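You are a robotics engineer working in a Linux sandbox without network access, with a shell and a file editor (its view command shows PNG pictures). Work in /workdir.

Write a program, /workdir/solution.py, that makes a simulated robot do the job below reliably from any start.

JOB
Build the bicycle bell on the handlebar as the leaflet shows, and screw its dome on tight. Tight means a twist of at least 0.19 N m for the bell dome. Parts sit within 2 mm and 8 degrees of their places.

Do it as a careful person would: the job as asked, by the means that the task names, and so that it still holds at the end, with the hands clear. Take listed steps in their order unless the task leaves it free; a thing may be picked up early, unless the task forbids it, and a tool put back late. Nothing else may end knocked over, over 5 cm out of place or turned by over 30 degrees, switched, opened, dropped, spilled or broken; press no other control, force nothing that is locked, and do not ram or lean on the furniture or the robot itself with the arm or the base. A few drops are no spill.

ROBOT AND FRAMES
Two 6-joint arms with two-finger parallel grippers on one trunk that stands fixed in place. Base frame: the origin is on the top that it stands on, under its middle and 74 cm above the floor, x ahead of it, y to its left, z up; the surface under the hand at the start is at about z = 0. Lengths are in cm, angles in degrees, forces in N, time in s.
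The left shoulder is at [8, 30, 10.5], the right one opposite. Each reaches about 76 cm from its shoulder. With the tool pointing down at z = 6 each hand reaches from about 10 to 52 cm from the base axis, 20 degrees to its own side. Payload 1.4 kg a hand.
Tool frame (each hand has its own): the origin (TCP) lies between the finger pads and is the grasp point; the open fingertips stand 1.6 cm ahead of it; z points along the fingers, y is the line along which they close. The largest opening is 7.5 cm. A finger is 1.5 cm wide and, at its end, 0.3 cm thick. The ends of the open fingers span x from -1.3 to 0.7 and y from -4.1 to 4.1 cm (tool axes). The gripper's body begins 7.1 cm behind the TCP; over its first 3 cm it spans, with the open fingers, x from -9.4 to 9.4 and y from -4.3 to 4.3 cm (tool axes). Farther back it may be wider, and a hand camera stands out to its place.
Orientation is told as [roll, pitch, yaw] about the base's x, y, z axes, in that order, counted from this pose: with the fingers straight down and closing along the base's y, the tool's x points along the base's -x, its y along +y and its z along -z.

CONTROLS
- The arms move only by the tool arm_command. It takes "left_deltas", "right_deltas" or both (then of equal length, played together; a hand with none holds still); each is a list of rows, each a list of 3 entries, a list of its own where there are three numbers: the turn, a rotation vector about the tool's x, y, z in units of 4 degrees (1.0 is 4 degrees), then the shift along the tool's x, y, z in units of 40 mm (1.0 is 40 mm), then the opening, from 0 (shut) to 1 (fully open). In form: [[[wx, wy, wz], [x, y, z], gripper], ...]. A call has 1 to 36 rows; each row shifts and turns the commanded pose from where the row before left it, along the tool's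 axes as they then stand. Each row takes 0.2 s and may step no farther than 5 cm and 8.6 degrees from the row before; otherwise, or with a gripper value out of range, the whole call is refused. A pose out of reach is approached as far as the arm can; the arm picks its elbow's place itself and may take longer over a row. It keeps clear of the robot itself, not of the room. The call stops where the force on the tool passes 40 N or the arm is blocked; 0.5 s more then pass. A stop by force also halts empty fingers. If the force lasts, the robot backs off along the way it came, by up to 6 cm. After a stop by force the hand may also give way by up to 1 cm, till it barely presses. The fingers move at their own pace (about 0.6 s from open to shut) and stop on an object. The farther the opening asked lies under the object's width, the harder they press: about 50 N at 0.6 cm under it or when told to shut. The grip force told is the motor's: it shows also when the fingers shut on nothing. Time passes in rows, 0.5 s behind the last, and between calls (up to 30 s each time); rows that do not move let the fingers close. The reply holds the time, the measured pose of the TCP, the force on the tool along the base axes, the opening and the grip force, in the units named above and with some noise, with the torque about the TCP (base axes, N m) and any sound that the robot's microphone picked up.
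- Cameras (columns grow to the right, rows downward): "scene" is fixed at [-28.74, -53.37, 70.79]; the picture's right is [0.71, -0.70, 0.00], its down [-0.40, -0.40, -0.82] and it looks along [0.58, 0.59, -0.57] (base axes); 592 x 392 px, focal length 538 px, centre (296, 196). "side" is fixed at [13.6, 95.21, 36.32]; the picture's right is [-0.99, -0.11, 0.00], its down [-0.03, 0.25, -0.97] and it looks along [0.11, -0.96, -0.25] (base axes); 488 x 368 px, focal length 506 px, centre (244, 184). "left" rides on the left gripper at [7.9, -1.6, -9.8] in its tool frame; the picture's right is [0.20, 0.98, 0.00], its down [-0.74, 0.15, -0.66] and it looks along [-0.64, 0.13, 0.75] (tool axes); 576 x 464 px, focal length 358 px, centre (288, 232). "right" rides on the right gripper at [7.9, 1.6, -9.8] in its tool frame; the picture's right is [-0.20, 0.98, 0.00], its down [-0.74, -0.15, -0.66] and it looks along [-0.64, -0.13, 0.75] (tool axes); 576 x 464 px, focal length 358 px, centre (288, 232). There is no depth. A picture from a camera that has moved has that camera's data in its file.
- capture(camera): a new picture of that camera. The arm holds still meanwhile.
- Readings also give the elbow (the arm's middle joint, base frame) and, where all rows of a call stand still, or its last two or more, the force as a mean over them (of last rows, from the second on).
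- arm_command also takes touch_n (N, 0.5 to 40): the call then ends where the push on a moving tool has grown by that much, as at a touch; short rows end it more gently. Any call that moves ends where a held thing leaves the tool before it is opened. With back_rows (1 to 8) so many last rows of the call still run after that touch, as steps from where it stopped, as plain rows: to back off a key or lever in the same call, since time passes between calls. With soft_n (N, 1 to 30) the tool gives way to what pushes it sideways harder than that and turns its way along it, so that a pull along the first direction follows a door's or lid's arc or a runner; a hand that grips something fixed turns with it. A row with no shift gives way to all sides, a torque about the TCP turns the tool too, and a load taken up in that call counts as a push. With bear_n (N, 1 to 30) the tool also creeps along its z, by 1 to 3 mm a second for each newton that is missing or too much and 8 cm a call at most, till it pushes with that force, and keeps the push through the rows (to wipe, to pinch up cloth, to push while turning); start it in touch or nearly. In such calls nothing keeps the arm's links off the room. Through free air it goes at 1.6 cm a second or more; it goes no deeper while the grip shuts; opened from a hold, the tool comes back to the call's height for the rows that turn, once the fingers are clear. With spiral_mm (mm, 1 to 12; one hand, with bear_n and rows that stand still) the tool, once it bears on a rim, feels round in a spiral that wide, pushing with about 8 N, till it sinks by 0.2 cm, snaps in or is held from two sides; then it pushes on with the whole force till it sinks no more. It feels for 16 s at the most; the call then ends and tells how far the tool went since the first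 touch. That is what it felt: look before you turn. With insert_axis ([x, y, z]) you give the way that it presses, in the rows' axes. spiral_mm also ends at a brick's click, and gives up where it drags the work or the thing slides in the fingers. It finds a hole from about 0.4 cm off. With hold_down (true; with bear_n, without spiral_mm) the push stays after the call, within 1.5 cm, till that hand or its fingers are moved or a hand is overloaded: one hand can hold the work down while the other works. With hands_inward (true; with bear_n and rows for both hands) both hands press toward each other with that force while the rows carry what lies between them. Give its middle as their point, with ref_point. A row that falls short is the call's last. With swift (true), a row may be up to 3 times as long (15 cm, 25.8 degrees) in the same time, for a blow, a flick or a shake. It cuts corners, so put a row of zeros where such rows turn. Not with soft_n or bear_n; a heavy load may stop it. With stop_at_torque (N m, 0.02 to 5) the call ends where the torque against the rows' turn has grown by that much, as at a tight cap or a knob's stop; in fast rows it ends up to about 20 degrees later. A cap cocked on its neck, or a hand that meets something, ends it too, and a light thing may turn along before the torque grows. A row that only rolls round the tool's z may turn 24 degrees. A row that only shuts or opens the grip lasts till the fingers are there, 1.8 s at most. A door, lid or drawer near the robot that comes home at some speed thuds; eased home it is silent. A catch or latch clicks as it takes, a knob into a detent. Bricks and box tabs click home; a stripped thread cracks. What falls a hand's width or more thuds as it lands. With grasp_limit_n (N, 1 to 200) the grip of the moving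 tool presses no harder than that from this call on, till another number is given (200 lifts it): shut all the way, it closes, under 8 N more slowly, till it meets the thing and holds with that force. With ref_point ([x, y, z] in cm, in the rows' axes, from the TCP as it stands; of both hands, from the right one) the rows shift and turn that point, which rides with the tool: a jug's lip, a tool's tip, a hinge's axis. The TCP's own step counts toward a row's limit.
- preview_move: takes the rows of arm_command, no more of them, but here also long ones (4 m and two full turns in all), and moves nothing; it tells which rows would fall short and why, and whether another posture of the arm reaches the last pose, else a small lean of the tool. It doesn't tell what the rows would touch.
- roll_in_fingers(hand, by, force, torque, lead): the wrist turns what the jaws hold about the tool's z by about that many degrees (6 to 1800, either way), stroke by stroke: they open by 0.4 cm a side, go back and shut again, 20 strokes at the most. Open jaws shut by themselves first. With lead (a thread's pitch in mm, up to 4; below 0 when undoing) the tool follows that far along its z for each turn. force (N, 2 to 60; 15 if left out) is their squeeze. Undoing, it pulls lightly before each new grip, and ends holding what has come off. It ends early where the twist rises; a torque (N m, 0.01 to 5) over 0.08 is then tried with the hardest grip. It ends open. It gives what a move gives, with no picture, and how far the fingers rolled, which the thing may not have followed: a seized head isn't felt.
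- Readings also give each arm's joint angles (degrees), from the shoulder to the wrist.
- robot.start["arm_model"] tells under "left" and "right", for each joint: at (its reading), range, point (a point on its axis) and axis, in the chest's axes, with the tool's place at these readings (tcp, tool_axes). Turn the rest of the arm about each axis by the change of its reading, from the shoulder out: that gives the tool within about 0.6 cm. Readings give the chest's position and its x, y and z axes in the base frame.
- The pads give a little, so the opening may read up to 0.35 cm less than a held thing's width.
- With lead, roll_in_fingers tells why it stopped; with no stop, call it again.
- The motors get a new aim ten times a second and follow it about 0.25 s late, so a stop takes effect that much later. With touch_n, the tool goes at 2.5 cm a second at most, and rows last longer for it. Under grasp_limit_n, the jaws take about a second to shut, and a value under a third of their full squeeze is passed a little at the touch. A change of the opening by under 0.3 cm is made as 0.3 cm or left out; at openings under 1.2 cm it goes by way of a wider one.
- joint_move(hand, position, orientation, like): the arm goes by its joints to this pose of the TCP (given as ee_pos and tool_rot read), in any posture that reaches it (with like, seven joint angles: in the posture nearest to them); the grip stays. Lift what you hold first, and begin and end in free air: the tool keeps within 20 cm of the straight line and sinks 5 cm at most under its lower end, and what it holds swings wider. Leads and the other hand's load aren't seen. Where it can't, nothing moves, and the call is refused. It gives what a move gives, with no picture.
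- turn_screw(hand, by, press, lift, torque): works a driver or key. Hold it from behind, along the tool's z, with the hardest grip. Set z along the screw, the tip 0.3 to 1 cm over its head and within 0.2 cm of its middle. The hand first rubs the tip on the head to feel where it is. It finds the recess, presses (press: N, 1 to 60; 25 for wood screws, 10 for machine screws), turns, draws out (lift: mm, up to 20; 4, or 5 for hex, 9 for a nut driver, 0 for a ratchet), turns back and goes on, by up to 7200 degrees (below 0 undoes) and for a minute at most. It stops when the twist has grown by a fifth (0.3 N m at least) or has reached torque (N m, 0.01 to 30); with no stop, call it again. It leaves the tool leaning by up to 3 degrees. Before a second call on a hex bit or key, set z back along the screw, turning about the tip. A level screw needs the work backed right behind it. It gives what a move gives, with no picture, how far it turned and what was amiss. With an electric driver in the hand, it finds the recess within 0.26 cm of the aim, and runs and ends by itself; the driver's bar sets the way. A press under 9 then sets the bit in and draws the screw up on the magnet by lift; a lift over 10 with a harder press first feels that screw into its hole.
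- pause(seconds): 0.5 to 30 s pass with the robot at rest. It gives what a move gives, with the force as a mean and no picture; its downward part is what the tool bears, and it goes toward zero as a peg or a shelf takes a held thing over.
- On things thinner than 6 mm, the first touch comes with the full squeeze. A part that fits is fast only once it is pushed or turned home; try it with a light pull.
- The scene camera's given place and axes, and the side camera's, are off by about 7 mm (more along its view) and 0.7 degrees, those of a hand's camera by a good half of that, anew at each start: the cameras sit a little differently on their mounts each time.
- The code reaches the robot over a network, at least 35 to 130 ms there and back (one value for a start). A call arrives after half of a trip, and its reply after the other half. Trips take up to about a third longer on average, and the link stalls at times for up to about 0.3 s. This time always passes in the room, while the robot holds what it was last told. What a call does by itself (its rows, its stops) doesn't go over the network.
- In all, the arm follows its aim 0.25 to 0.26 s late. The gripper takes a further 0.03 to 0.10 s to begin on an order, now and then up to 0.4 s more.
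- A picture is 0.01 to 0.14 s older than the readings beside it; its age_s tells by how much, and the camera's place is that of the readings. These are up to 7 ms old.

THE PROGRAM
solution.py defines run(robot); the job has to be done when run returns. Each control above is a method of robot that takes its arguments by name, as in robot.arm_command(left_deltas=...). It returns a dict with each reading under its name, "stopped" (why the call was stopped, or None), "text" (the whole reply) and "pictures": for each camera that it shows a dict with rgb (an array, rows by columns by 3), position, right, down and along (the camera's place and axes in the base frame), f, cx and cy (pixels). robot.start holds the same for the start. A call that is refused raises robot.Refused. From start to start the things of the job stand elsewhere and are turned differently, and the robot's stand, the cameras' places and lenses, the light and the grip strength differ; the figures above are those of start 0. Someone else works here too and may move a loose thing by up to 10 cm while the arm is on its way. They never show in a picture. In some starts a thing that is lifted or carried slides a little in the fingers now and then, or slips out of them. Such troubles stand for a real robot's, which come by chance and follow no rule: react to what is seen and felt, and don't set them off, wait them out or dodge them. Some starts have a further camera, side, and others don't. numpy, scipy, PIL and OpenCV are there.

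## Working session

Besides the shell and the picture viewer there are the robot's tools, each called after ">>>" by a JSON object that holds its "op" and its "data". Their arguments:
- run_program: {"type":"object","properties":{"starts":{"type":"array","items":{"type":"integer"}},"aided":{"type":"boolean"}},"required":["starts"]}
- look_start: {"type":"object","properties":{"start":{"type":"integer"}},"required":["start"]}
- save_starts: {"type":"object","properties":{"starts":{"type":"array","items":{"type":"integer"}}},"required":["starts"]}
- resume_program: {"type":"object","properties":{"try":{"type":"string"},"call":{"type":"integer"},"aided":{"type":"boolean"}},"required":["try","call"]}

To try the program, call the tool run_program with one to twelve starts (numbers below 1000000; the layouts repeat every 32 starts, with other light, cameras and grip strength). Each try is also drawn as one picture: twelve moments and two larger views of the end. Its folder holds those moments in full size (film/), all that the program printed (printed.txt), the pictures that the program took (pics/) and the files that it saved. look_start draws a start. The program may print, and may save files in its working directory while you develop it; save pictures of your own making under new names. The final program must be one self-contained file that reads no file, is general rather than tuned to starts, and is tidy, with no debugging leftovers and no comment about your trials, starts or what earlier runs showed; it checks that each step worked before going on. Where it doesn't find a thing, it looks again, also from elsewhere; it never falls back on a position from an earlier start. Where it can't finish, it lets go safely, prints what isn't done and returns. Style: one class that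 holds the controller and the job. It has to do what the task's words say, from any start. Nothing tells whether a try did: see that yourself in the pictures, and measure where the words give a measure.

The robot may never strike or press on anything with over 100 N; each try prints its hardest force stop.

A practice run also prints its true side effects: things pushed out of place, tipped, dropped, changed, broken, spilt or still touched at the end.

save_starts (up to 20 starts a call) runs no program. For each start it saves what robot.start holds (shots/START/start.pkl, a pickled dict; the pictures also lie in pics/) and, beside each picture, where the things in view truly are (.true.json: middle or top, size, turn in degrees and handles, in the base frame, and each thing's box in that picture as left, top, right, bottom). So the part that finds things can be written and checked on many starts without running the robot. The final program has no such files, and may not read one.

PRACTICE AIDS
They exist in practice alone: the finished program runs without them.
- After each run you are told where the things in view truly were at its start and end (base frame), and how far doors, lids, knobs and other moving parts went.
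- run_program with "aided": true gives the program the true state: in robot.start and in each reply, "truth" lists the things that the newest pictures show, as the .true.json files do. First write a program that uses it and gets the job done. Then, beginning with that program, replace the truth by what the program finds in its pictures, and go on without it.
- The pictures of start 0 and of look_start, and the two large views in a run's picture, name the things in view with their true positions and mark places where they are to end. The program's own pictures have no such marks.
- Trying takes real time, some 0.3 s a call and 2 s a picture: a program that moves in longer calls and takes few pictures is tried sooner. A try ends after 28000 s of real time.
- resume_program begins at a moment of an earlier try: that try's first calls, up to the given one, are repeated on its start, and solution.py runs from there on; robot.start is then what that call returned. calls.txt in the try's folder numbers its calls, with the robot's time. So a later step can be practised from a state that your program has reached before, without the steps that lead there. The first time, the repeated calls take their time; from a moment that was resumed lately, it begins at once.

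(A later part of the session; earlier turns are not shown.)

```bash
cd /workdir/dev; sed -n 1,420p p5_job.py
```

```text
# ------------------------------------------------------------------------------------------------ job

import sys; sys.path.insert(0, '/workdir/dev'); np.set_printoptions(linewidth=200, suppress=True, precision=2)  # dbg
HOVER = 3.5  # how high over a grasp or a seat the hand stops to look
PARKING = (17, -15, 14)  # the stance of an idle hand
OPEN_HAND = finger_shape(WIDEST)
STEP = .22  # the length of a step when feeling downward
PULL = np.array([1, 1, 1, .25, .25, 0])  # how far the command is led aside meanwhile, at the most
SLACK, RELEASE = 1., .45  # how much wider than a part the fingers open to take it and to leave it
ROUND_DOME = 2 * DOME_RADIUS + .75  # open no wider than this, the fingers pass between the dome and the thumb pad
TIGHT = .19  # N m; the twist is read with the wrist's friction in it, so it is taken to twice that


class Trouble(Exception):
    """A step didn't come off."""


class BellBuilder:
    """Moves the two arms, keeps track of where things are, and builds the bell."""

    def __init__(self, robot):
        self.robot = robot
        self.reading = robot.start
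        self.arms = {hand: arm_model(robot.start, hand) for hand in HANDS}
        self.active = HANDS[0]
        self.places = {}
        self.seated = []
        self.sightings = []
        self.fixtures = shape(
            prism(oblong(150, 150), -5, 0, 'plain', step=50), disc(6.5, 0, 12, 'plain'), disc(3.5, 12, 90, 'plain'),
            *[disc(6, 0, 35, 'plain', arm.foot[:2]) for arm in self.arms.values()])
        self.table = np.mgrid[0:60:3, -57:48:3, 1:2].reshape(3, -1).T
        self.unseen = np.ones(len(self.table))

    def say(self, *a): getattr(self.robot, 'say', print)(f'{self.reading["time_s"]:6.1f} #{getattr(self.robot, "n", 0)}', *[np.round(x, 2) if isinstance(x, (float, np.floating, np.ndarray)) else x for x in a])  # dbg
    # -- moving

    def joints(self, hand):
        return np.array(self.reading[hand + '_joint angles'])[JOINTS]

    def width(self, hand):
        return self.reading[hand + '_gripper_width']

    def correction(self, hand, q):
        """From where the tool is read to where it truly is, at these joint readings."""
        arm = self.arms[hand]
        return arm.drift @ forward(arm, q + arm.offsets)[0] @ inv(forward(arm, q)[0])

    def tool(self, hand):
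        return self.correction(hand, self.joints(hand)) @ read_tool(self.reading, hand)

    def rows(self, hand, path):
        arm = self.arms[hand]
        aims = inv(self.correction(hand, inverse(arm, path)[0] - arm.offsets)) @ path
        steps = twist(inv(np.concatenate([[read_tool(self.reading, hand)], aims[:-1]])) @ aims) / 4
        return [[step[:3].tolist(), step[3:].tolist(), arm.opening / WIDEST] for step in steps]

    def command(self, hand, rows, **options):
        self.active = hand
        self.reading = self.robot.arm_command(**{hand + '_deltas': rows}, **options)
        return self.reading['stopped']

    def stay(self, hand, count=1, **options):
        return self.command(hand, [[[0, 0, 0], [0, 0, 0], self.arms[hand].opening / WIDEST]] * count, **options)

    def follow(self, hand, path):
        self.arms[hand].parked = False
        for first in range(0, len(path), 36):
            if self.command(hand, self.rows(hand, path[first:first + 36])):
                raise Trouble(f'the {hand} arm was stopped: {self.reading["stopped"]}')

    def move(self, hand, goal, step=1.):
        self.follow(hand, between(self.tool(hand), goal, step))

    def settle(self, hand, goal, within=.05, tries=4):
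        """Moves to a pose in free air, and makes up for what the soft joints leave."""
        for _ in range(tries):
            self.move(hand, goal, .6)
            miss = gap(goal, self.tool(hand))
            if norm(miss[3:5]) < within and abs(miss[5]) < 3 * within and norm(miss[:3]) < 1:
                break
            if norm(self.reading[hand + '_force']) > 6:
                raise Trouble(f'the {hand} hand is caught on something')

    def lower(self, hand, goal, past=0.):
        """Comes down onto a pose, or so far past it, in small steps; the joints stick if they have to reverse.

        Where the hand bears on something first, it eases off, and True is returned.
        """
        pull, lag = np.zeros(6), 0
        log = []  # dbg
        while lag < 2:
            here = self.tool(hand)
            miss = gap(goal, here)
            if miss[5] > past - .05:
                self.say('lower free', miss)  # dbg
                return False
            step = np.clip(pull + miss / 2, -PULL, PULL) - pull
            pull, step[5] = pull + step, max(.6 * (miss[5] - past) - .04, -STEP)
            self.move(hand, nudged(here, step))
            sunk = (here - self.tool(hand))[2, 3]
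            lag -= step[5] + sunk
            log.append((sunk, self.reading[hand + '_force'][2]))  # dbg
            if sunk < .06 and self.reading[hand + '_force'][2] > 3.5:
                break
        self.say('lower bears', gap(goal, self.tool(hand)), np.array(log)[-3:].T.ravel())  # dbg
        self.move(hand, shifted(self.tool(hand), Z * (lag - .1)))
        return True

    def grip(self, hand, opening, **options):
        self.arms[hand].opening = min(opening, WIDEST)
        self.stay(hand, **options)

    def placed(self, *but):
        return [(SHAPES[name], T) for name, T in self.places.items() if name not in but]

    def obstacles(self, hand, *but):
        other = HANDS[hand == 'left']
        idle = shape(disc(9, 0, 40, 'plain', step=9)), pose(shift=carry(self.stance(other, *PARKING), [0, 0, TIP]))
        return [(self.fixtures, np.eye(4)), idle, *self.placed(*but)]

    def room(self, hand, tools, opening, *but, enough=3.):
        """How far a hand in these poses keeps from everything else, beyond a margin that grows from the fingertips."""
        points = hull_points(opening)
        margin = np.interp(TIP - points[:, 2], (0, 1, 3, 8), (0, .2, .25, .7))
        return clearance(carry(tools, points), self.obstacles(hand, *but), enough, margin)

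    def raised(self, hand, T, height):
        """T lifted to this height, if lower, and leaning outward as far as the arm needs for that."""
        arm = self.arms[hand]
        outward = unit((T[:3, 3] - arm.foot) * [1, 1, 0])
        leans = np.outer(np.arange(0, 44, 4), np.cross(outward, Z))
        poses = nudged(T, np.c_[leans, np.tile(Z * max(height - T[2, 3], 0), (len(leans), 1))])
        q, spare = inverse(arm, poses)
        best = np.minimum(spare, 2).argmax()
        return poses[best], q[best]

    def travel(self, hand, goal):
        """Goes to a pose in free air by the lowest way that keeps clear."""
        arm, routes = self.arms[hand], []
        arm.drift = np.eye(4)
        here = self.tool(hand)
        for height in (0, 6, 9, 13, 16, 20):
            (a, q_a), (b, q_b) = self.raised(hand, here, height), self.raised(hand, goal, height)
            way = forward(arm, np.linspace(q_a, q_b, 41))[0]
            size = np.abs(twist(inv(way[:-1]) @ way[1:]))
            count = int(40 * max(norm(size[:, :3], axis=1).max() / 7, norm(size[:, 3:], axis=1).max() / 3.5)) + 1
            way = forward(arm, np.linspace(q_a, q_b, count + 1)[1:])[0]
            path = np.concatenate([between(here, a, 1.5), way, between(b, goal, 1.5)])
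            probes = np.concatenate([between(p, q, 1.) for p, q in zip([here, *path], path)])
            room = self.room(hand, probes, max(arm.opening, self.width(hand)))
            if arm.held:
                load = carry(probes @ arm.held.T, SHAPES[arm.held.name].points[::15])
                room = np.minimum(room, clearance(load, self.obstacles(hand)))
            from_end = np.minimum(*(norm(probes[:, :3, 3] - T[:3, 3], axis=1) * .3 + end
                                    for T, end in ((here, room[0]), (goal, room[-1]))))
            routes.append((np.minimum(room - np.minimum(from_end - .2, 2), 0).min(), -height, path))
            if routes[-1][0] == 0:
                break
        if max(r[0] for r in routes) < -.5: self.say('tight route', np.array([r[0] for r in routes]))  # dbg
        self.follow(hand, max(routes, key=lambda route: route[:2])[2])

    def stance(self, hand, radius, bearing, height, lean=0, roll=0):
        """A tool pose told from the arm's foot; bearing and roll count toward the robot's middle."""
        foot = self.arms[hand].foot
        inward = -np.sign(foot[1])
        return (pose(Z * bearing * inward, foot) @ pose(-Y * lean, [radius, 0, height])
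                @ pose(Z * roll * inward) @ DOWN)

    def park(self, hand):
        if not self.arms[hand].parked:
            self.travel(hand, self.stance(hand, *PARKING))
            self.arms[hand].parked = True

    def go(self, hand, goal):
        """Travels with one hand, the other being out of the way."""
        self.park(HANDS[hand == 'left'])
        self.travel(hand, goal)

    # -- looking

    def look(self, hand):
        pic = picture(self.robot.capture(camera=hand)['pictures'][hand])
        pic.hand, pic.q, pic.read = hand, self.joints(hand), read_tool(self.reading, hand)
        pic.fingers = finger_shape(self.width(hand))
        return self.repose(pic)

    def repose(self, pic):
        """Brings the place of a picture's camera up to date with the calibration."""
        pic.tool = self.correction(pic.hand, pic.q) @ pic.read
        pic.T, pic.screens = pic.tool @ self.arms[pic.hand].mount, [(pic.fingers, pic.tool)]
        return pic

    def sight(self, name, pic):
        """Looks for the bell or the board in a picture, and keeps what it shows for the calibration."""
        for blob in blobs(pic, name)[:1]:
            found = search(name, pic, blob, UPRIGHT, 0, [3, 3, 10, 3, 3, 2])
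            if found.match > LOOKS[name].match and found.share > .3:
                doubt = 9 * inv(found.sureness + .01 * np.eye(6)) + np.diag(np.square([.3, .3, .3, .12, .12, .12]))
                self.sightings.append(NS(name=name, hand=pic.hand, q=pic.q, merit=found.match * found.share,
                                         T=inv(self.correction(pic.hand, pic.q)) @ found.T,
                                         weight=np.linalg.cholesky(inv(doubt)).T))

    def calibrate(self):
        """Finds the joints' zero errors under which the bell and the board show level, and the bell at one place."""
        def misses(unknown):
            self.arms['left'].offsets, self.arms['right'].offsets = unknown[:6], unknown[6:12]
            self.places['bell'] = pose(Z * unknown[12], [*unknown[13:], TABLE_TO_FLOOR])
            out = [unknown[:12]]
            for seen in self.sightings:
                T = self.correction(seen.hand, seen.q) @ seen.T
                if seen.name == 'board':
                    self.places['board'] = pose(Z * heading(T[:3, 0]), T[:3, 3] * [1, 1, 0])
                miss = seen.weight @ gap(self.places[seen.name], T)
                out.append(miss / (1 + miss @ miss / 16) ** .4)
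            return np.concatenate(out)

        self.sightings.sort(key=lambda seen: seen.merit)
        bell = [seen.T for seen in self.sightings if seen.name == 'bell'][-1]
        guess = np.r_[np.zeros(12), heading(bell[:3, 0]), bell[:2, 3]]
        misses(least_squares(misses, guess, xtol=1e-3, ftol=1e-3).x)

    def floor(self, name, spot):
        """The height of what a part at this spot would lie on."""
        if name in STANDS and 'board' in self.places:
            if norm(np.abs(carry(inv(self.places['board']), spot)[:2]) - STANDS[name][:2]) < 1.5:
                return STANDS[name][2]
        heights = np.arange(0, 2.2, .05)
        column = (spot * [1, 1, 0] + np.outer(heights, Z))[:, None]
        return heights[clearance(column, self.placed('leaflet', *PARTS)) < .02].max(initial=0)

    def grounded(self, name, T, way=Z):
        """T set level if it nearly is, and moved along this way till the part rests on what is under it."""
        if angle(T[:3, 2], Z) < 5:
            T = pose(Z * heading(T[:3, 0]), T[:3, 3])
        over = carry(T, SHAPES[name].corners)[:, 2].min() - self.floor(name, T[:3, 3])
        return shifted(T, -way * over / way[2])

    def spot(self, name, pic):
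        """Looks for a loose part anywhere in a picture."""
        others, finds = self.placed(name, 'board'), []
        for blob in blobs(pic, name)[:6]:
            if not hidden([(self.fixtures, np.eye(4)), *others], pic.T[:3, 3], blob.spot[None] + Z * .3, .25)[0]:
                finds += [search(name, pic, blob, rest, self.floor(name, blob.spot), [4, 4, 15, 2, 2, .4], others)
                          for rest in LOOKS[name].rests]
                best = max(finds, key=lambda found: found.match * np.sqrt(found.share))
                if best.match * np.sqrt(best.share) > LOOKS[name].match:
                    self.places[name] = self.grounded(name, best.T, best.T[:3, 3] - pic.T[:3, 3])
                    self.say('spotted', name, best.match, best.share, twist(best.T))  # dbg
                    return True

    def in_view(self, hand, tool):
        """How well the hand's camera would show each point of the table from this pose."""
        lens = self.arms[hand].lens
        lens.T = tool @ self.arms[hand].mount
        shown = framed(lens, project(lens, self.table), 30)
        shown[shown] = ~hidden([(OPEN_HAND, tool), *self.placed(*PARTS, 'board')], lens.T[:3, 3], self.table[shown], .8)
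        return shown * np.minimum(26 / norm(self.table - lens.T[:3, 3], axis=1), 1) ** 3

    def find(self, names, doubt):
        """Looks about until these parts are spotted, first where the doubt about the table is greatest."""
        views = []
        for hand in HANDS:
            tools = np.array([self.stance(hand, radius, bearing, height, lean, roll)
                              for (radius, height, lean), bearing, roll in product(
                                  ((19, 13, 0), (27, 12, 0), (35, 10, 0), (43, 11, 20), (50, 12, 35)),
                                  range(-45, 91, 15), (-80, 0, 80))])
            tools = tools[(inverse(self.arms[hand], tools)[1] > 3) & (self.room(hand, tools, WIDEST) > 2)]
            views += [NS(hand=hand, tool=tool, shows=self.in_view(hand, tool)) for tool in tools]
        for _ in range(30):
            if all(name in self.places for name in names):
                return
            views.sort(key=lambda view: view.shows @ doubt * (.6 if self.arms[view.hand].parked else 1))
            view = views.pop()
            self.arms[view.hand].opening = WIDEST
            self.go(view.hand, view.tool)
            pic, doubt = self.look(view.hand), doubt * (1 - .85 * view.shows)
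            for name in names:
                if name not in self.places:
                    self.spot(name, pic)
        raise Trouble('not found: ' + ', '.join(name for name in names if name not in self.places))

    def survey(self):
        """Measures the cameras' and the joints' errors, and finds everything."""
        for hand in HANDS:
            self.move(hand, shifted(self.tool(hand), [-10, 0, 3]), 3)
        pics, outlooks = [], []
        for hand, arm in self.arms.items():
            self.go(hand, self.stance(hand, 25, 0, 24, 55))
            outlooks.append(self.look(hand))
            arm.mount, match = camera_on_tool(outlooks[-1])
            for radius, bearing, roll in ((24, 30, 0), (26, 60, 0), (30, 55, -70), (30, 35, 70), (28, 40, 110)):
                self.go(hand, self.stance(hand, radius, bearing, 15, 0, roll))
                pics.append(self.look(hand))
                for name in ('bell', 'board'):
                    self.sight(name, pics[-1])
        if not any(seen.name == 'bell' for seen in self.sightings):
            raise Trouble('not found: the base of the bell')
        self.calibrate()
        self.places['leaflet'] = find_leaflet(
            [picture(self.robot.start['pictures']['scene']), *map(self.repose, outlooks + pics)], self.places['bell'])
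        for pic in pics:
            self.unseen *= 1 - .85 * self.in_view(pic.hand, pic.tool)
            for name in PARTS:
                if name not in self.places:
                    self.spot(name, pic)
        self.find(PARTS, self.unseen)

    # -- planning

    def efforts(self, hand, name, poses, slacks):
        """How awkward each grasp is on a part in each of these poses and like yaws, and the tool's poses for that."""
        part, arm = PARTS[name], self.arms[hand]
        tools = (poses[:, None] @ pose(np.outer(part.alike, Z)))[:, :, None] @ part.grasps.tools
        tilt, effort = angle(tools[..., :3, 2], -Z), np.full(tools.shape[:3], np.inf)
        for width in set(part.grasps.widths):
            k = (tilt < 50) & (part.grasps.widths == width) & (norm(tools[..., :3, 3] - arm.foot, axis=-1) < 60)
            if k.any():
                spare = np.minimum(inverse(arm, tools[k])[1], inverse(arm, shifted(tools[k], Z * HOVER))[1])
                k[k], spare = spare > 2, spare[spare > 2]
                room = np.min([self.room(hand, tools[k], width + slack, name, enough=1.2) for slack in slacks], 0)
                effort[k] = 2 / spare + (tilt[k] / 35) ** 2 + np.exp(np.minimum(-room / .1, 20))
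        return effort, tools

    def rate(self, name, poses, *slacks):
        """The same for both hands, and for the best of the like yaws only."""
        effort, tools = map(np.array, zip(*(self.efforts(hand, name, np.array(poses), slacks) for hand in HANDS)))
        best = effort.argmin(2)[:, :, None]
        return effort.min(2), np.take_along_axis(tools, best[..., None, None], 2)[:, :, 0]

    def free_spots(self, name):
        """Free spots on the table: two that both hands reach, and one for each."""
        spots = np.mgrid[10:44:1.5, -40:40:1.5, 0:1].reshape(3, -1).T
        columns = spots[:, None] + np.outer((.5, 2, 5), Z)
        free = np.minimum(clearance(columns, self.placed(name), 12), norm(spots, axis=1) - 8)
        strain = [np.maximum(np.abs(norm(spots - arm.foot, axis=1) - 32) - 7, 0) for arm in self.arms.values()]
        chosen = []
        for needed in ((1, 1), (1, 1), (1, 0), (0, 1)):
            merit = np.sqrt(free.clip(0)) - .15 * (needed @ np.array(strain)) - .005 * np.abs(spots[:, 1])
            chosen.append(spots[merit.argmax()])
            free = free * (norm(spots - chosen[-1], axis=1) > 4)
        return chosen

    def resting_place(self, hand):
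        """A tool pose that lays the held part on a free spot, the way up that it is now."""
        held = self.arms[hand].held
        now = self.tool(hand) @ held.T
        lowest = now[2, 3] - carry(now, SHAPES[held.name].corners)[:, 2].min()
        tools = np.array([pose(Z * yaw, spot + Z * lowest) @ shifted(now, -now[:3, 3]) @ inv(held.T)
                          for spot in self.free_spots(held.name) for yaw in range(0, 360, 30)])
        spare = inverse(self.arms[hand], shifted(tools, Z * HOVER))[1]
        return tools[(np.minimum(spare, 20) + 20 * self.room(hand, tools, held.width + RELEASE, enough=1)).argmax()]

    def plan(self, name):
        """The first leg of the easiest way to the seat; the part may be put down to be turned or to change hands."""
        part, here = PARTS[name], self.places[name]
        stops = [self.rate(name, [here], SLACK), self.rate(name, [self.places['bell'] @ part.seat], 0, RELEASE)]
        for detour in (False, True):
            if detour:
                rests = LOOKS[name].rests if here[2, 2] < .8 else [UPRIGHT]
                poses = [pose(Z * yaw, spot) @ lying(name, rest) for spot in self.free_spots(name) for rest in rests
                         for yaw in range(0, LOOKS[name].yaws if rest == UPRIGHT else 360, 30)]
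                stops.append(self.rate(name, poses, SLACK))
            effort, tools = (np.concatenate(rated, 1) for rated in zip(*stops))
            swapped = effort[:, :, None] + part.grasps.swap
            putting = swapped.min(-1)
            putting[:, 1] = np.where(part.grasps.seats, effort[:, 1], np.inf)
            to_go = np.where(np.arange(effort.shape[1]) == 1, 0, np.inf)
            for _ in range(3 * detour):
                to_go = np.minimum(to_go, 1 + (effort + (putting + to_go[:, None]).min(1, keepdims=True)).min((0, 2)))
            total = effort[:, :1] + putting + to_go[:, None]
            total[:, 0] = np.inf
            if total.min() < (100 if detour else 2.5):
                h, stop, g = np.unravel_index(total.argmin(), total.shape)
                self.say('plan', name, HANDS[h], 'stop', stop, 'total', total.min(), 'efforts', effort[h, 0, g], putting[h, stop, g], 'pick', twist(tools[h, 0, g] @ inv(DOWN)), 'put', twist(tools[h, stop, g] @ inv(DOWN)))  # dbg
                return NS(hand=HANDS[h], width=part.grasps.widths[g], grasp=part.grasps.tools[g], seats=stop == 1,
                          taking=inv(here) @ tools[h, 0, g],
                          seat=inv(self.places['bell']) @ tools[h, 1, g] @ inv(part.grasps.tools[g]),
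                          goal=tools[h, stop, swapped[h, stop, g].argmin()])
        raise Trouble(f'no way to take hold of the {name}')

    # -- handling

    def correct(self, pic, seen, known):
        """Takes the difference between where a thing is seen and where it is for the hand's error in this posture."""
        arm = self.arms[pic.hand]
        arm.drift = known @ inv(seen) @ arm.drift
        self.repose(pic)

    def anchor(self, name, pic, spread):
        """Corrects the hand's place by the bell or the board, if the picture shows enough of it."""
        held, known = self.arms[pic.hand].held, self.places[name]
        screens = self.placed('bell', 'board', 'leaflet') + ([(SHAPES[held.name], pic.tool @ held.T)] if held else [])
        found = max((fit(SHAPES[name], known, pic, spread, reaches, screens)
                     for reaches in (WIDE, (24, 18, 13) + WIDE)), key=lambda found: found.match)
        self.say('anchor', name, found.match, found.share, gap(found.T, known))  # dbg
        if found.match > LOOKS[name].match and found.share > .15:
            self.correct(pic, found.T, known)
            return True

    def check_hold(self, pic):
        """Measures how the part sits in the fingers. How deep it sits is known better by touch than by a picture."""
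        held = self.arms[pic.hand].held
        tight = [.1, .3, .1, .1, .03, .01] if held.name == 'dome' else [.5, 1, 2, .1, .03, .01]
        found = measure(in_hand(SHAPES[held.name]), pic, pic.tool @ held.T, tight, [3, 8, 5, .3, .04, .015],
                        self.placed('leaflet', 'board'), pic.tool[:3, :3])
        self.say('hold', held.name, found.note[:2], gap(inv(pic.tool) @ found.T, held.T))  # dbg
        self.robot.show(pic, [(held.name, found.T), ('bell', self.places['bell'])], 'hold')  # dbg
        if found.match < .4 * LOOKS[held.name].match:
            raise Trouble(f'the {held.name} has slipped')
        held.T = inv(pic.tool) @ found.T

    def close_in(self, name):
        """Brings an open hand over a part, following it if it isn't where it was. Returns the leg of its way."""
        for _ in range(6):
            leg, before = self.plan(name), self.places[name]
            self.arms[leg.hand].opening = min(leg.width + SLACK, WIDEST)
            self.go(leg.hand, shifted(before @ leg.taking, Z * HOVER))
```

```bash
cd /workdir/dev; sed -n 420,900p p5_job.py
```

```text
            self.go(leg.hand, shifted(before @ leg.taking, Z * HOVER))
            pic = self.look(leg.hand)
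            for fixed in ('board', 'bell'):
                if fixed in self.places and clearance(before[None, :3, 3], [(SHAPES[fixed], self.places[fixed])], 6) < 6:
                    self.anchor(fixed, pic, [.05, .05, .7, .5, .5, .1])
            found = measure(SHAPES[name], pic, before, [1, 1, 10, 1, 1, .1], [8, 8, 10, 1, 1, .4],
                            self.placed(name, 'board'))
            self.say('hover', name, found.note, found.share, gap(found.T, before))  # dbg
            self.robot.show(pic, [(name, found.T)], 'hover')  # dbg
            if found.match > LOOKS[name].match:
                self.places[name] = self.grounded(name, found.T)
                self.correct(pic, pose(shift=found.T[:3, 3]), pose(shift=self.places[name][:3, 3]))
                miss = gap(self.places[name], before)
                room = self.room(leg.hand, self.places[name] @ leg.taking, leg.width + SLACK, name)
                if norm(miss[:3]) < 10 and norm(miss[3:]) < 1.5 and room > -.1:
                    return leg
            elif not self.spot(name, pic):
                self.find_again(name, before)
        raise Trouble(f'the {name} could not be measured')

    def feel_height(self, hand, tool):
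        """Learns the hand's true height by touching the nearest flat and free spot with the open fingertips."""
        arm, points = self.arms[hand], hull_points(self.width(hand))
        lowest = min(carry(tool, points), key=lambda point: point[2])
        asides = np.mgrid[-4:4.1:.5, -4:4.1:.5, 0:1].reshape(3, -1).T
        shifts = np.concatenate([asides + Z * (level - lowest[2]) for level in (0, BOARD_TOP)])
        ground = [(self.fixtures, np.eye(4)), *self.placed('bell', 'leaflet', *PARTS)]
        shifts = shifts[(clearance((lowest + shifts - Z * .5)[:, None], ground) < -.45)
                        & (inverse(arm, shifted(tool, shifts * [1, 1, 0] + Z * HOVER))[1] > 2)]
        for shift in shifts[norm(shifts, axis=1).argsort()]:
            touch, over = shifted(tool, shift), shifted(tool, shift * [1, 1, 0] + Z * HOVER)
            way = between(over, shifted(touch, Z * .5), .5)
            if shift[2] > -2.5 and self.room(hand, way[-1], self.width(hand), enough=1.2) > .2 and \
                    self.room(hand, way, self.width(hand), enough=1.2).min() > .2:
                self.follow(hand, np.r_[between(self.tool(hand), over, 1.), between(over, shifted(touch, Z * .8), .6)])
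                if self.lower(hand, touch, .9):
                    error = (touch - self.tool(hand))[2, 3]
                    self.say('touch', shift, error, 'drift', twist(arm.drift))  # dbg
                    arm.drift = shifted(arm.drift, Z * error * (abs(error) < .7))
                if norm(shift[:2]):
                    self.follow(hand, np.r_[between(self.tool(hand), over, .7), between(over, shifted(tool, Z * HOVER), 1.)])
                return
        self.say('no touch')  # dbg

    def take(self, name, leg):
        """Comes down round a part and shuts the fingers on it."""
        hand, tool = leg.hand, self.places[name] @ leg.taking
        self.move(hand, shifted(tool, Z * .6))
        if self.lower(hand, tool) and (self.tool(hand) - tool)[2, 3] > .3:
            raise Trouble(f'a finger has come down on something by the {name}')
        self.grip(hand, max(leg.width - .9, 0))
        self.say('grip', self.width(hand), self.reading[hand + '_finger_force'], gap(tool, self.tool(hand)))  # dbg
        if abs(self.width(hand) + .15 - leg.width) > .3:
            raise Trouble(f'the fingers missed the {name}')
        off = twist(inv(self.tool(hand)) @ tool) * [0, 1, 0, 1, 0, 1]
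        self.arms[hand].held = NS(name=name, width=self.width(hand), T=pose(off[:3], off[3:]) @ inv(leg.grasp))
        del self.places[name]

    def pick(self, name):
        """Takes a part up, and returns the leg of its way that the grasp is meant for."""
        leg = self.close_in(name)
        hand, before = leg.hand, self.places[name]
        self.feel_height(hand, before @ leg.taking)
        self.move(hand, shifted(before @ leg.taking, Z * 1.3), .5)
        pic = self.look(hand)
        found = measure(in_hand(SHAPES[name]), pic, before, [.5, .5, 5, .5, .5, .01], [8, 8, 5, .5, .5, .02],
                        self.placed(name, 'board'))
        self.say('close', name, found.note[:2], found.share, gap(found.T, before))  # dbg
        self.robot.show(pic, [(name, found.T)], 'close')  # dbg
        if found.match < .7 * LOOKS[name].match:
            raise Trouble(f'the {name} is not between the fingers')
        self.places[name] = found.T
        self.take(name, leg)
        self.move(hand, shifted(self.tool(hand), Z * HOVER), .7)
        return leg

    def find_again(self, name, last):
        self.places.pop(name, None)
        self.find([name], .02 + np.exp(-norm(self.table - last[:3, 3], axis=1) / 7))

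    def let_go(self, hand):
        arm = self.arms[hand]
        self.places[arm.held.name], arm.held = self.tool(hand) @ arm.held.T, None
        self.grip(hand, self.width(hand) + .15 + RELEASE)
        self.move(hand, shifted(self.tool(hand), Z * HOVER), .7)

    def put_down(self, hand, goal):
        """Lays the held part on the table, the tool being over this pose."""
        held = self.arms[hand].held
        self.go(hand, shifted(goal, Z * HOVER))
        self.check_hold(self.look(hand))
        goal = shifted(goal, -Z * carry(goal @ held.T, SHAPES[held.name].corners)[:, 2].min())
        self.move(hand, shifted(goal, Z * .8))
        self.lower(hand, goal, 1.)
        self.let_go(hand)
        self.places[held.name] = self.grounded(held.name, self.places[held.name])

    def miss(self, hand, goal):
        """The step that takes the held part to a pose on the bell, in the bell's frame."""
        return gap(goal, inv(self.places['bell']) @ self.tool(hand) @ self.arms[hand].held.T)

    def view_bell(self, hand):
        """Corrects the hand's place by a picture of the bell, and the hold on a part with it."""
        pic = self.look(hand)
        if not self.anchor('bell', pic, [.5, .5, 1, .5, .5, .5]):
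            raise Trouble('the base of the bell is not to be seen')
        if self.arms[hand].held:
            self.check_hold(pic)
        return pic

    def line_up(self, hand, seat, height, within):
        """Brings the held part over its seat by sight, its underside at this height over the bell's floor."""
        held, over = self.arms[hand].held, shifted(seat, Z * (height - seat[2, 3]))
        for _ in range(6):
            self.settle(hand, self.places['bell'] @ over @ inv(held.T), within * .7)
            self.view_bell(hand)
            miss = self.miss(hand, over)
            self.say('line up', height, miss)  # dbg
            if norm(miss[3:5]) < within and norm(miss[:3]) < 2:
                return
        if norm(miss[3:5]) > 2 * within or norm(miss[:3]) > 4:
            raise Trouble(f'the {held.name} could not be lined up')

    def on_pin(self, hand, seat):
        """Tells whether the held part has gone onto its pin.

        If it stands on the pin's top instead, its height there tells how far off its distance from the camera is.
        """
        pic, held = self.view_bell(hand), self.arms[hand].held
        miss, length = self.miss(hand, seat), PARTS[held.name].entry - seat[2, 3]
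        sunk = length + miss[5]
        self.say('home?', miss)  # dbg
        if sunk > min(length / 2, .42):
            return miss[5] < .4 and norm(miss[3:5]) < .35
        ray = (pic.tool @ held.T - pic.T)[:3, 3]
        held.T = inv(pic.tool) @ shifted(pic.tool @ held.T, ray * np.clip(sunk, -.5, .5) / ray[2])
        return False

    def seat(self, hand, seat, fasten):
        """Brings the held part onto its pin, again and again till fasten tells that it is on."""
        held = self.arms[hand].held
        over = PARTS[held.name].entry + .45
        self.go(hand, self.places['bell'] @ shifted(seat, Z * HOVER) @ inv(held.T))
        for aside in (0, 0, .1, -.1):  # along the tool's x, of which its camera tells least
            self.line_up(hand, seat, POST_TOP + .6, .15)
            aim = shifted(seat, aside * (seat @ inv(held.T))[:3, 0] * [1, 1, 0])
            self.line_up(hand, aim, over, .06)
            self.robot.snapshot(self)  # dbg
            self.lower(hand, self.places['bell'] @ aim @ inv(held.T), .5)
            if fasten():
                return
            self.move(hand, shifted(self.tool(hand), Z * (self.miss(hand, seat)[5] + POST_TOP + 1 - seat[2, 3])), .5)
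        raise Trouble(f'the {held.name} would not go on')

    def inspect(self, name, pic):
        """Measures how a part sits on its pin. Returns its turn and its height from the seat, or None if unseen."""
        part = PARTS[name]
        seats = self.places['bell'] @ part.seat @ pose(np.outer(part.alike, Z))
        seat = seats[norm(gap(seats, self.places[name])[:, :3], axis=1).argmin()]
        yaws = range(-80, 81, 20) if name in TURNING else (0,)
        starts = [shifted(seat, Z * height) @ pose(Z * yaw)
                  for height in np.arange(0, part.entry - part.seat[2, 3], .4) for yaw in yaws]
        found = max((fit(in_hand(SHAPES[name]), T, pic, [2, 2, 10, .02, .02, .15], WIDE[1:], self.placed(name))
                     for T in starts), key=lambda found: found.match * min(found.share, .2))
        off = gap(found.T, seat)
        self.say('inspect', name, found.match, found.share, off)  # dbg
        self.robot.show(pic, [(name, found.T), ('bell', self.places['bell'])], 'seated')  # dbg
        if found.match > .7 * LOOKS[name].match and found.share > .15 and norm(off[3:5]) < .2:
            self.places[name] = nudged(seat, off * [0, 0, name in TURNING, 0, 0, off[5] > .15])
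            return NS(seat=seat, turn=off[2] * (name in TURNING), height=off[5])

    def view_part(self, name):
        """Inspects a part on the bell from where the hand is, and else from the places that show it best."""
        found = self.inspect(name, self.view_bell(self.active))
        if found:
            return found
        views, body = [], SHAPES[name]
        for hand, arm in self.arms.items():
            tools = pose(np.outer(range(0, 360, 30), Z), self.places[name][:3, 3] * [1, 1, 0] + Z * 14) @ DOWN
            for tool in tools[inverse(arm, tools)[1] > 3]:
                arm.lens.T = tool @ arm.mount
                share = edges(body, self.places[name], arm.lens, [(OPEN_HAND, tool), *self.placed(name)]).share
                views.append((share * (self.room(hand, tool, WIDEST) > 1), hand, tool))
        for _, hand, tool in sorted(views, key=lambda view: -view[0])[:3]:
            self.arms[hand].opening = WIDEST
            self.go(hand, tool)
            found = self.inspect(name, self.view_bell(hand))
            if found:
                return found
        raise Trouble(f'the {name} is not on its pin')

    def reseat(self, name, seat):
        """Takes hold of a part that is on its pin, turns it to its place and lets it down."""
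        part, poses = PARTS[name], np.array([self.places[name], seat])
        effort, tools = map(np.array, zip(*(self.efforts(hand, name, poses, (0, SLACK)) for hand in HANDS)))
        h, alike, g = np.unravel_index(effort.max(1).argmin(), effort[:, 0].shape)
        self.say('reseat', name, HANDS[h], effort[h, :, alike, g], twist(tools[h, 0, alike, g] @ inv(DOWN)), part.grasps.widths[g])  # dbg
        if effort[h, :, alike, g].max() > 30:
            raise Trouble(f'there is no room to set the {name} right')
        hand, taking = HANDS[h], inv(poses[0]) @ tools[h, 0, alike, g]
        self.arms[hand].opening = part.grasps.widths[g] + SLACK
        self.go(hand, shifted(poses[0] @ taking, Z * HOVER))
        for height in (HOVER, 1.5):
            self.settle(hand, shifted(poses[0] @ taking, Z * height), .08)
            self.view_bell(hand)
        self.take(name, NS(hand=hand, taking=taking, grasp=taking, width=part.grasps.widths[g]))
        held, level = self.arms[hand].held, shifted(seat, Z * (poses[0] - seat)[2, 3])
        self.follow(hand, between(poses[0], level, 1., 3.) @ inv(held.T))
        self.lower(hand, seat @ inv(held.T))
        self.let_go(hand)

    def set_right(self, name):
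        """Makes sure that a part sits down on its seat and points the right way."""
        for _ in range(4):
            found = self.view_part(name)
            if abs(found.turn) < 3.5 and found.height < .17:
                return
            self.reseat(name, found.seat)
        raise Trouble(f'the {name} does not stay in its place')

    def fit_on(self, leg):
        """Puts the held part on its pin and leaves it there."""
        name = self.arms[leg.hand].held.name
        self.seat(leg.hand, leg.seat, lambda: self.on_pin(leg.hand, leg.seat))
        self.let_go(leg.hand)
        self.robot.snapshot(self)  # dbg
        self.set_right(name)

    # -- screwing

    def stroke(self, leg):
        """The hand's poses on the dome, clockwise, over the longest arc that it can turn."""
        arm = self.arms[leg.hand]
        tools = self.places['bell'] @ pose(np.outer(range(360, -360, -7), Z)) @ PARTS['dome'].seat @ leg.grasp
        spare = np.minimum(inverse(arm, tools)[1], inverse(arm, shifted(tools, Z * HOVER))[1])
        free = (spare > 4) & (self.room(leg.hand, tools, ROUND_DOME, *PARTS) > 0)
        return max(np.split(tools, np.flatnonzero(~free)), key=len)[1:]

    def round_post(self, hand, turns):
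        """The tool's poses when it is turned clockwise about the post by these angles."""
        bell = self.places['bell']
        return bell @ pose(np.outer(turns, -Z)) @ inv(bell) @ self.tool(hand)

    def is_fast(self, hand):
        """Tries with a light pull whether the held part is fast."""
        low = self.tool(hand)[2, 3]
        for count in range(1, 12):
            self.move(hand, shifted(self.tool(hand), Z * .25))
            if self.tool(hand)[2, 3] > low + .4:
                return False
            if self.reading[hand + '_force'][2] < -5:
                break
        self.say('fast', count, self.tool(hand)[2, 3] - low, self.reading[hand + '_force'][2])  # dbg
        self.move(hand, shifted(self.tool(hand), -Z * .15 * count))
        return True

    def start_thread(self, hand, stroke):
        """Turns the dome a little while pressing it on the post; tells whether the thread took."""
        self.stay(hand, 2, bear_n=7)
        self.command(hand, self.rows(hand, self.round_post(hand, 7 * np.arange(1, min(len(stroke), 15)))),
                     bear_n=7, stop_at_torque=.3)
        self.say('start', self.miss(hand, PARTS['dome'].seat)[3:], self.reading[hand + '_force'], self.reading[hand + '_wrist_torque'])  # dbg
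        return self.is_fast(hand)

    def along(self, hand, stroke):
        """How far along the stroke the hand is."""
        return norm(gap(stroke, self.tool(hand))[:, :3], axis=1).argmin()

    def grip_anew(self, hand, stroke):
        self.grip(hand, ROUND_DOME)
        self.follow(hand, np.r_[between(self.tool(hand), stroke[self.along(hand, stroke)], 1.),
                                stroke[self.along(hand, stroke)::-1]])
        self.settle(hand, stroke[0], .12, 2)
        self.grip(hand, 0, grasp_limit_n=25)
        if abs(self.width(hand) + .15 - 2 * DOME_RADIUS) > .4:
            raise Trouble('the fingers missed the dome')

    def tighten(self, hand):
        """Turns on in small steps till the twist is well over what is asked."""
        twists = [0]
        while len(twists) < 30 and np.mean(twists[-2:]) < 2 * TIGHT:
            self.command(hand, self.rows(hand, self.round_post(hand, [1.5] * 4)))
            twists.append(self.reading[hand + '_wrist_torque'][2])
        self.say('twists', np.array(twists))  # dbg
        return np.mean(twists[-2:]) >= 2 * TIGHT

    def screw_on(self, leg):
        """Sets the held dome on the post and screws it tight, stroke by stroke."""
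        hand, stroke = leg.hand, self.stroke(leg)
        seat = inv(self.places['bell']) @ stroke[0] @ inv(leg.grasp)
        self.seat(hand, seat, lambda: self.start_thread(hand, stroke))
        self.arms[hand].held, self.places['dome'] = None, self.places['bell'] @ seat
        self.robot.snapshot(self)  # dbg
        turned = 7 * self.along(hand, stroke)
        while turned < 6 * 360:
            self.grip_anew(hand, stroke)
            stopped = self.command(hand, self.rows(hand, stroke[1:37]), stop_at_torque=.18)
            turned += 7 * max(self.along(hand, stroke), 10)
            self.say('stroke', turned, self.reading[hand + '_force'], self.reading[hand + '_wrist_torque'])  # dbg
            if stopped:
                self.grip_anew(hand, stroke)
                if self.tighten(hand):
                    self.grip(hand, ROUND_DOME)
                    self.move(hand, shifted(self.tool(hand), Z * HOVER), .7)
                    return
        raise Trouble('the dome does not get tight')

    # -- the job

    def free_hand(self, hand):
        """Lifts a hand out of the work, and lays down what it still holds."""
        arm = self.arms[hand]
        if arm.held and abs(self.width(hand) - arm.held.width) > .3:
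            arm.held = None
        if not arm.held:
            self.grip(hand, self.width(hand) + RELEASE)
        self.move(hand, self.raised(hand, self.tool(hand), min(self.tool(hand)[2, 3] + HOVER, 14))[0], .7)
        if arm.held:
            self.put_down(hand, self.resting_place(hand))

    def install(self, name):
        """Takes a part to its seat; after a mishap it is looked for anew."""
        last = self.places[name] if name in self.places else self.places['bell']
        for _ in range(8):
            if name not in self.places:
                self.find_again(name, last)
            try:
                self.robot.snapshot(self)  # dbg
                leg = self.pick(name)
                if not leg.seats:
                    self.put_down(leg.hand, leg.goal)
                else:
                    return self.screw_on(leg) if name == 'dome' else self.fit_on(leg)
            except Trouble as trouble:
                self.say('TROUBLE', trouble)  # dbg
                last = self.tool(self.active)
                self.places.pop(name, None)
                self.free_hand(self.active)
        raise Trouble(f'the {name} could not be put on')

    def build(self):
        if not self.places:  # dbg
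            self.survey()  # dedent
        for name in list(PARTS)[len(self.seated):]:
            self.install(name)
            self.seated.append(name)
            if name in ('bridge', 'dome'):
                self.robot.snapshot(self)  # dbg
                self.set_right('lever')
        for hand in HANDS:
            self.park(hand)


def run(robot):
    robot = __import__('logged').Logged(robot, globals())  # dbg
    try:  # dbg
        BellBuilder(robot).build()  # dedent
    finally: robot.save()  # dbg
```

>>> {"op": "run_program", "data": {"starts": [66,67,68,69]}}

```text
start 66: the program ran to its end; ended at 497 s after 355 calls; force stops 0; side effects: none; picture: runs/028_start66/film.png
truly, at the start (base frame, cm): thumb lever middle [22.0, -9.1, 0.7], turned 78.0 degrees; gear middle [22.7, 20.9, 2.0], turned -67.0 degrees; bridge middle [20.3, 11.8, 2.2], turned -67.0 degrees; striker middle [36.1, -8.9, 0.7], turned -90.0 degrees; bell dome middle [33.1, -30.1, 1.3], turned 161.0 degrees; bell leaflet middle [56.9, 21.8, 13.3], turned -78.0 degrees; bell parts board middle [21.5, 16.1, 1.1], turned -67.0 degrees
truly, at the end (base frame, cm): thumb lever middle [28.1, -6.8, 7.9], turned -88.0 degrees; gear middle [30.5, -4.7, 7.6], turned 127.0 degrees; bridge middle [29.6, -5.5, 8.3], turned 42.0 degrees; striker middle [30.5, -6.0, 8.4], turned -91.0 degrees; bell dome middle [30.5, -6.0, 9.1], turned 64.0 degrees; bell parts board middle [21.5, 16.1, 1.1], turned -66.0 degrees; bell leaflet middle [56.9, 21.8, 13.3], turned -78.0 degrees

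start 67: the program crashed; ended at 127 s after 74 calls; force stops 0; side effects: bell lever is still touched; picture: runs/028_start67/film.png
truly, at the start (base frame, cm): thumb lever middle [18.2, -17.4, 0.7], turned 84.0 degrees; gear middle [36.0, 10.5, 2.0], turned -96.0 degrees; bridge middle [29.4, 3.7, 2.2], turned -96.0 degrees; striker middle [20.2, 17.5, 0.7], turned 23.0 degrees; bell dome middle [37.1, -30.0, 1.3], turned -34.0 degrees; bell leaflet middle [55.6, 8.4, 13.3], turned -78.0 degrees; bell parts board middle [32.6, 6.8, 1.1], turned -96.0 degrees
truly, at the end (base frame, cm): thumb lever middle [16.4, -6.9, 4.2], turned -70.0 degrees; gear middle [36.0, 10.5, 2.0], turned -96.0 degrees; bridge middle [29.4, 3.7, 2.2], turned -96.0 degrees; striker middle [20.2, 17.5, 0.7], turned 23.0 degrees; bell dome middle [37.1, -30.0, 1.3], turned -34.0 degrees; bell parts board middle [32.6, 6.8, 1.1], turned -96.0 degrees; bell leaflet middle [55.6, 8.4, 13.3], turned -78.0 degrees
   [47 arm_command] STOP stopped in row 19 (right hand): the held thing left the tool; the commanded pose is now the measured one []
  91.3 #47 TROUBLE the right arm was stopped: stopped in row 19 (right hand): the held thing left the tool; the commanded pose is now the measured one
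 123.2 #71 TROUBLE the lever has slipped
Traceback (most recent call last):
  File "solution.py", line 1362, in install
    return self.screw_on(leg) if name == 'dome' else self.fit_on(leg)
                                                     ~~~~~~~~~~~^^^^^
  File "solution.py", line 1253, in fit_on
    self.seat(leg.hand, leg.seat, lambda: self.on_pin(leg.hand, leg.seat))
    ~~~~~~~~~^^^^^^^^^^^^^^^^^^^^^^^^^^^^^^^^^^^^^^^^^^^^^^^^^^^^^^^^^^^^^
  File "solution.py", line 1174, in seat
    self.line_up(hand, seat, POST_TOP + .6, .15)
    ~~~~~~~~~~~~^^^^^^^^^^^^^^^^^^^^^^^^^^^^^^^^
  File "solution.py", line 1145, in line_up
    self.view_bell(hand)
    ~~~~~~~~~~~~~~^^^^^^
  File "solution.py", line 1137, in view_bell
    self.check_hold(pic)
    ~~~~~~~~~~~~~~~^^^^^
  File "solution.py", line 1022, in check_hold
    raise Trouble(f'the {held.name} has slipped')
<run_path>.Trouble: the lever has slipped

During handling of the above exception, another exception occurred:

Traceback (most recent call last):
  File "solution.py", line 1386, in run
    BellBuilder(robot).build()  # dedent
    ~~~~~~~~~~~~~~~~~~~~~~~~^^
  File "solution.py", line 1374, in build
    self.install(name)
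    ~~~~~~~~~~~~^^^^^^
  File "solution.py", line 1367, in install
    self.free_hand(self.active)
    ~~~~~~~~~~~~~~^^^^^^^^^^^^^
  File "solution.py", line 1348, in free_hand
    self.put_down(hand, self.resting_place(hand))
    ~~~~~~~~~~~~~^^^^^^^^^^^^^^^^^^^^^^^^^^^^^^^^
  File "solution.py", line 1120, in put_down
    self.check_hold(self.look(hand))
    ~~~~~~~~~~~~~~~^^^^^^^^^^^^^^^^^
  File "solution.py", line 1022, in check_hold
    raise Trouble(f'the {held.name} has slipped')
<run_path>.Trouble: the lever has slipped

start 68: the program crashed; ended at 767 s after 251 calls; force stops 0; side effects: none; picture: runs/028_start68/film.png
truly, at the start (base frame, cm): thumb lever middle [24.2, -5.1, 0.7], turned -171.0 degrees; gear middle [26.5, 19.7, 2.0], turned -118.0 degrees; bridge middle [17.9, 15.7, 2.2], turned -118.0 degrees; striker middle [37.5, 27.3, 0.7], turned 148.0 degrees; bell dome middle [38.5, -32.0, 1.3], turned -78.0 degrees; bell leaflet middle [57.3, 19.1, 13.3], turned -102.0 degrees; bell parts board middle [22.0, 17.5, 1.1], turned -118.0 degrees
truly, at the end (base frame, cm): thumb lever middle [24.2, -5.1, 0.7], turned -171.0 degrees; gear middle [26.5, 19.7, 2.0], turned -118.0 degrees; bridge middle [17.9, 15.7, 2.2], turned -118.0 degrees; bell dome middle [38.5, -32.0, 1.3], turned -78.0 degrees; bell parts board middle [22.0, 17.5, 1.1], turned -118.0 degrees
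 155.7 #53 TROUBLE the lever could not be measured
 244.4 #81 TROUBLE the lever could not be measured
 331.4 #109 TROUBLE the lever could not be measured
 424.5 #137 TROUBLE the lever could not be measured
 509.3 #165 TROUBLE the lever could not be measured
 596.1 #193 TROUBLE the lever could not be measured
 676.5 #221 TROUBLE the lever could not be measured
 764.0 #249 TROUBLE the lever could not be measured
Traceback (most recent call last):
  File "solution.py", line 1386, in run
    BellBuilder(robot).build()  # dedent
    ~~~~~~~~~~~~~~~~~~~~~~~~^^
  File "solution.py", line 1374, in build
    self.install(name)
    ~~~~~~~~~~~~^^^^^^
  File "solution.py", line 1368, in install
    raise Trouble(f'the {name} could not be put on')
<run_path>.Trouble: the lever could not be put on

start 69: the program ran to its end; ended at 681 s after 544 calls; force stops 0; side effects: none; picture: runs/028_start69/film.png
truly, at the start (base frame, cm): thumb lever middle [25.9, 23.1, 0.7], turned -99.0 degrees; gear middle [21.7, 14.0, 2.0], turned -88.0 degrees; bridge middle [16.2, 6.3, 2.2], turned -88.0 degrees; striker middle [15.7, -5.7, 0.7], turned 120.0 degrees; bell dome middle [21.0, -33.0, 1.3], turned 94.0 degrees; bell leaflet middle [53.1, 2.4, 13.3], turned -95.0 degrees; bell parts board middle [18.9, 9.9, 1.1], turned -88.0 degrees
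truly, at the end (base frame, cm): thumb lever middle [23.1, -11.8, 7.9], turned -89.0 degrees; gear middle [25.5, -9.6, 7.6], turned 156.0 degrees; bridge middle [24.5, -10.5, 8.3], turned -137.0 degrees; striker middle [25.5, -11.0, 8.4], turned 90.0 degrees; bell dome middle [25.5, -11.0, 9.1], turned -54.0 degrees; bell parts board middle [18.9, 9.9, 1.1], turned -88.0 degrees; bell leaflet middle [53.1, 2.4, 13.3], turned -95.0 degrees; white plug middle [6.2, 70.1, 0.6], turned 0.0 degrees
 104.2 #60 TROUBLE the left hand is caught on something
```

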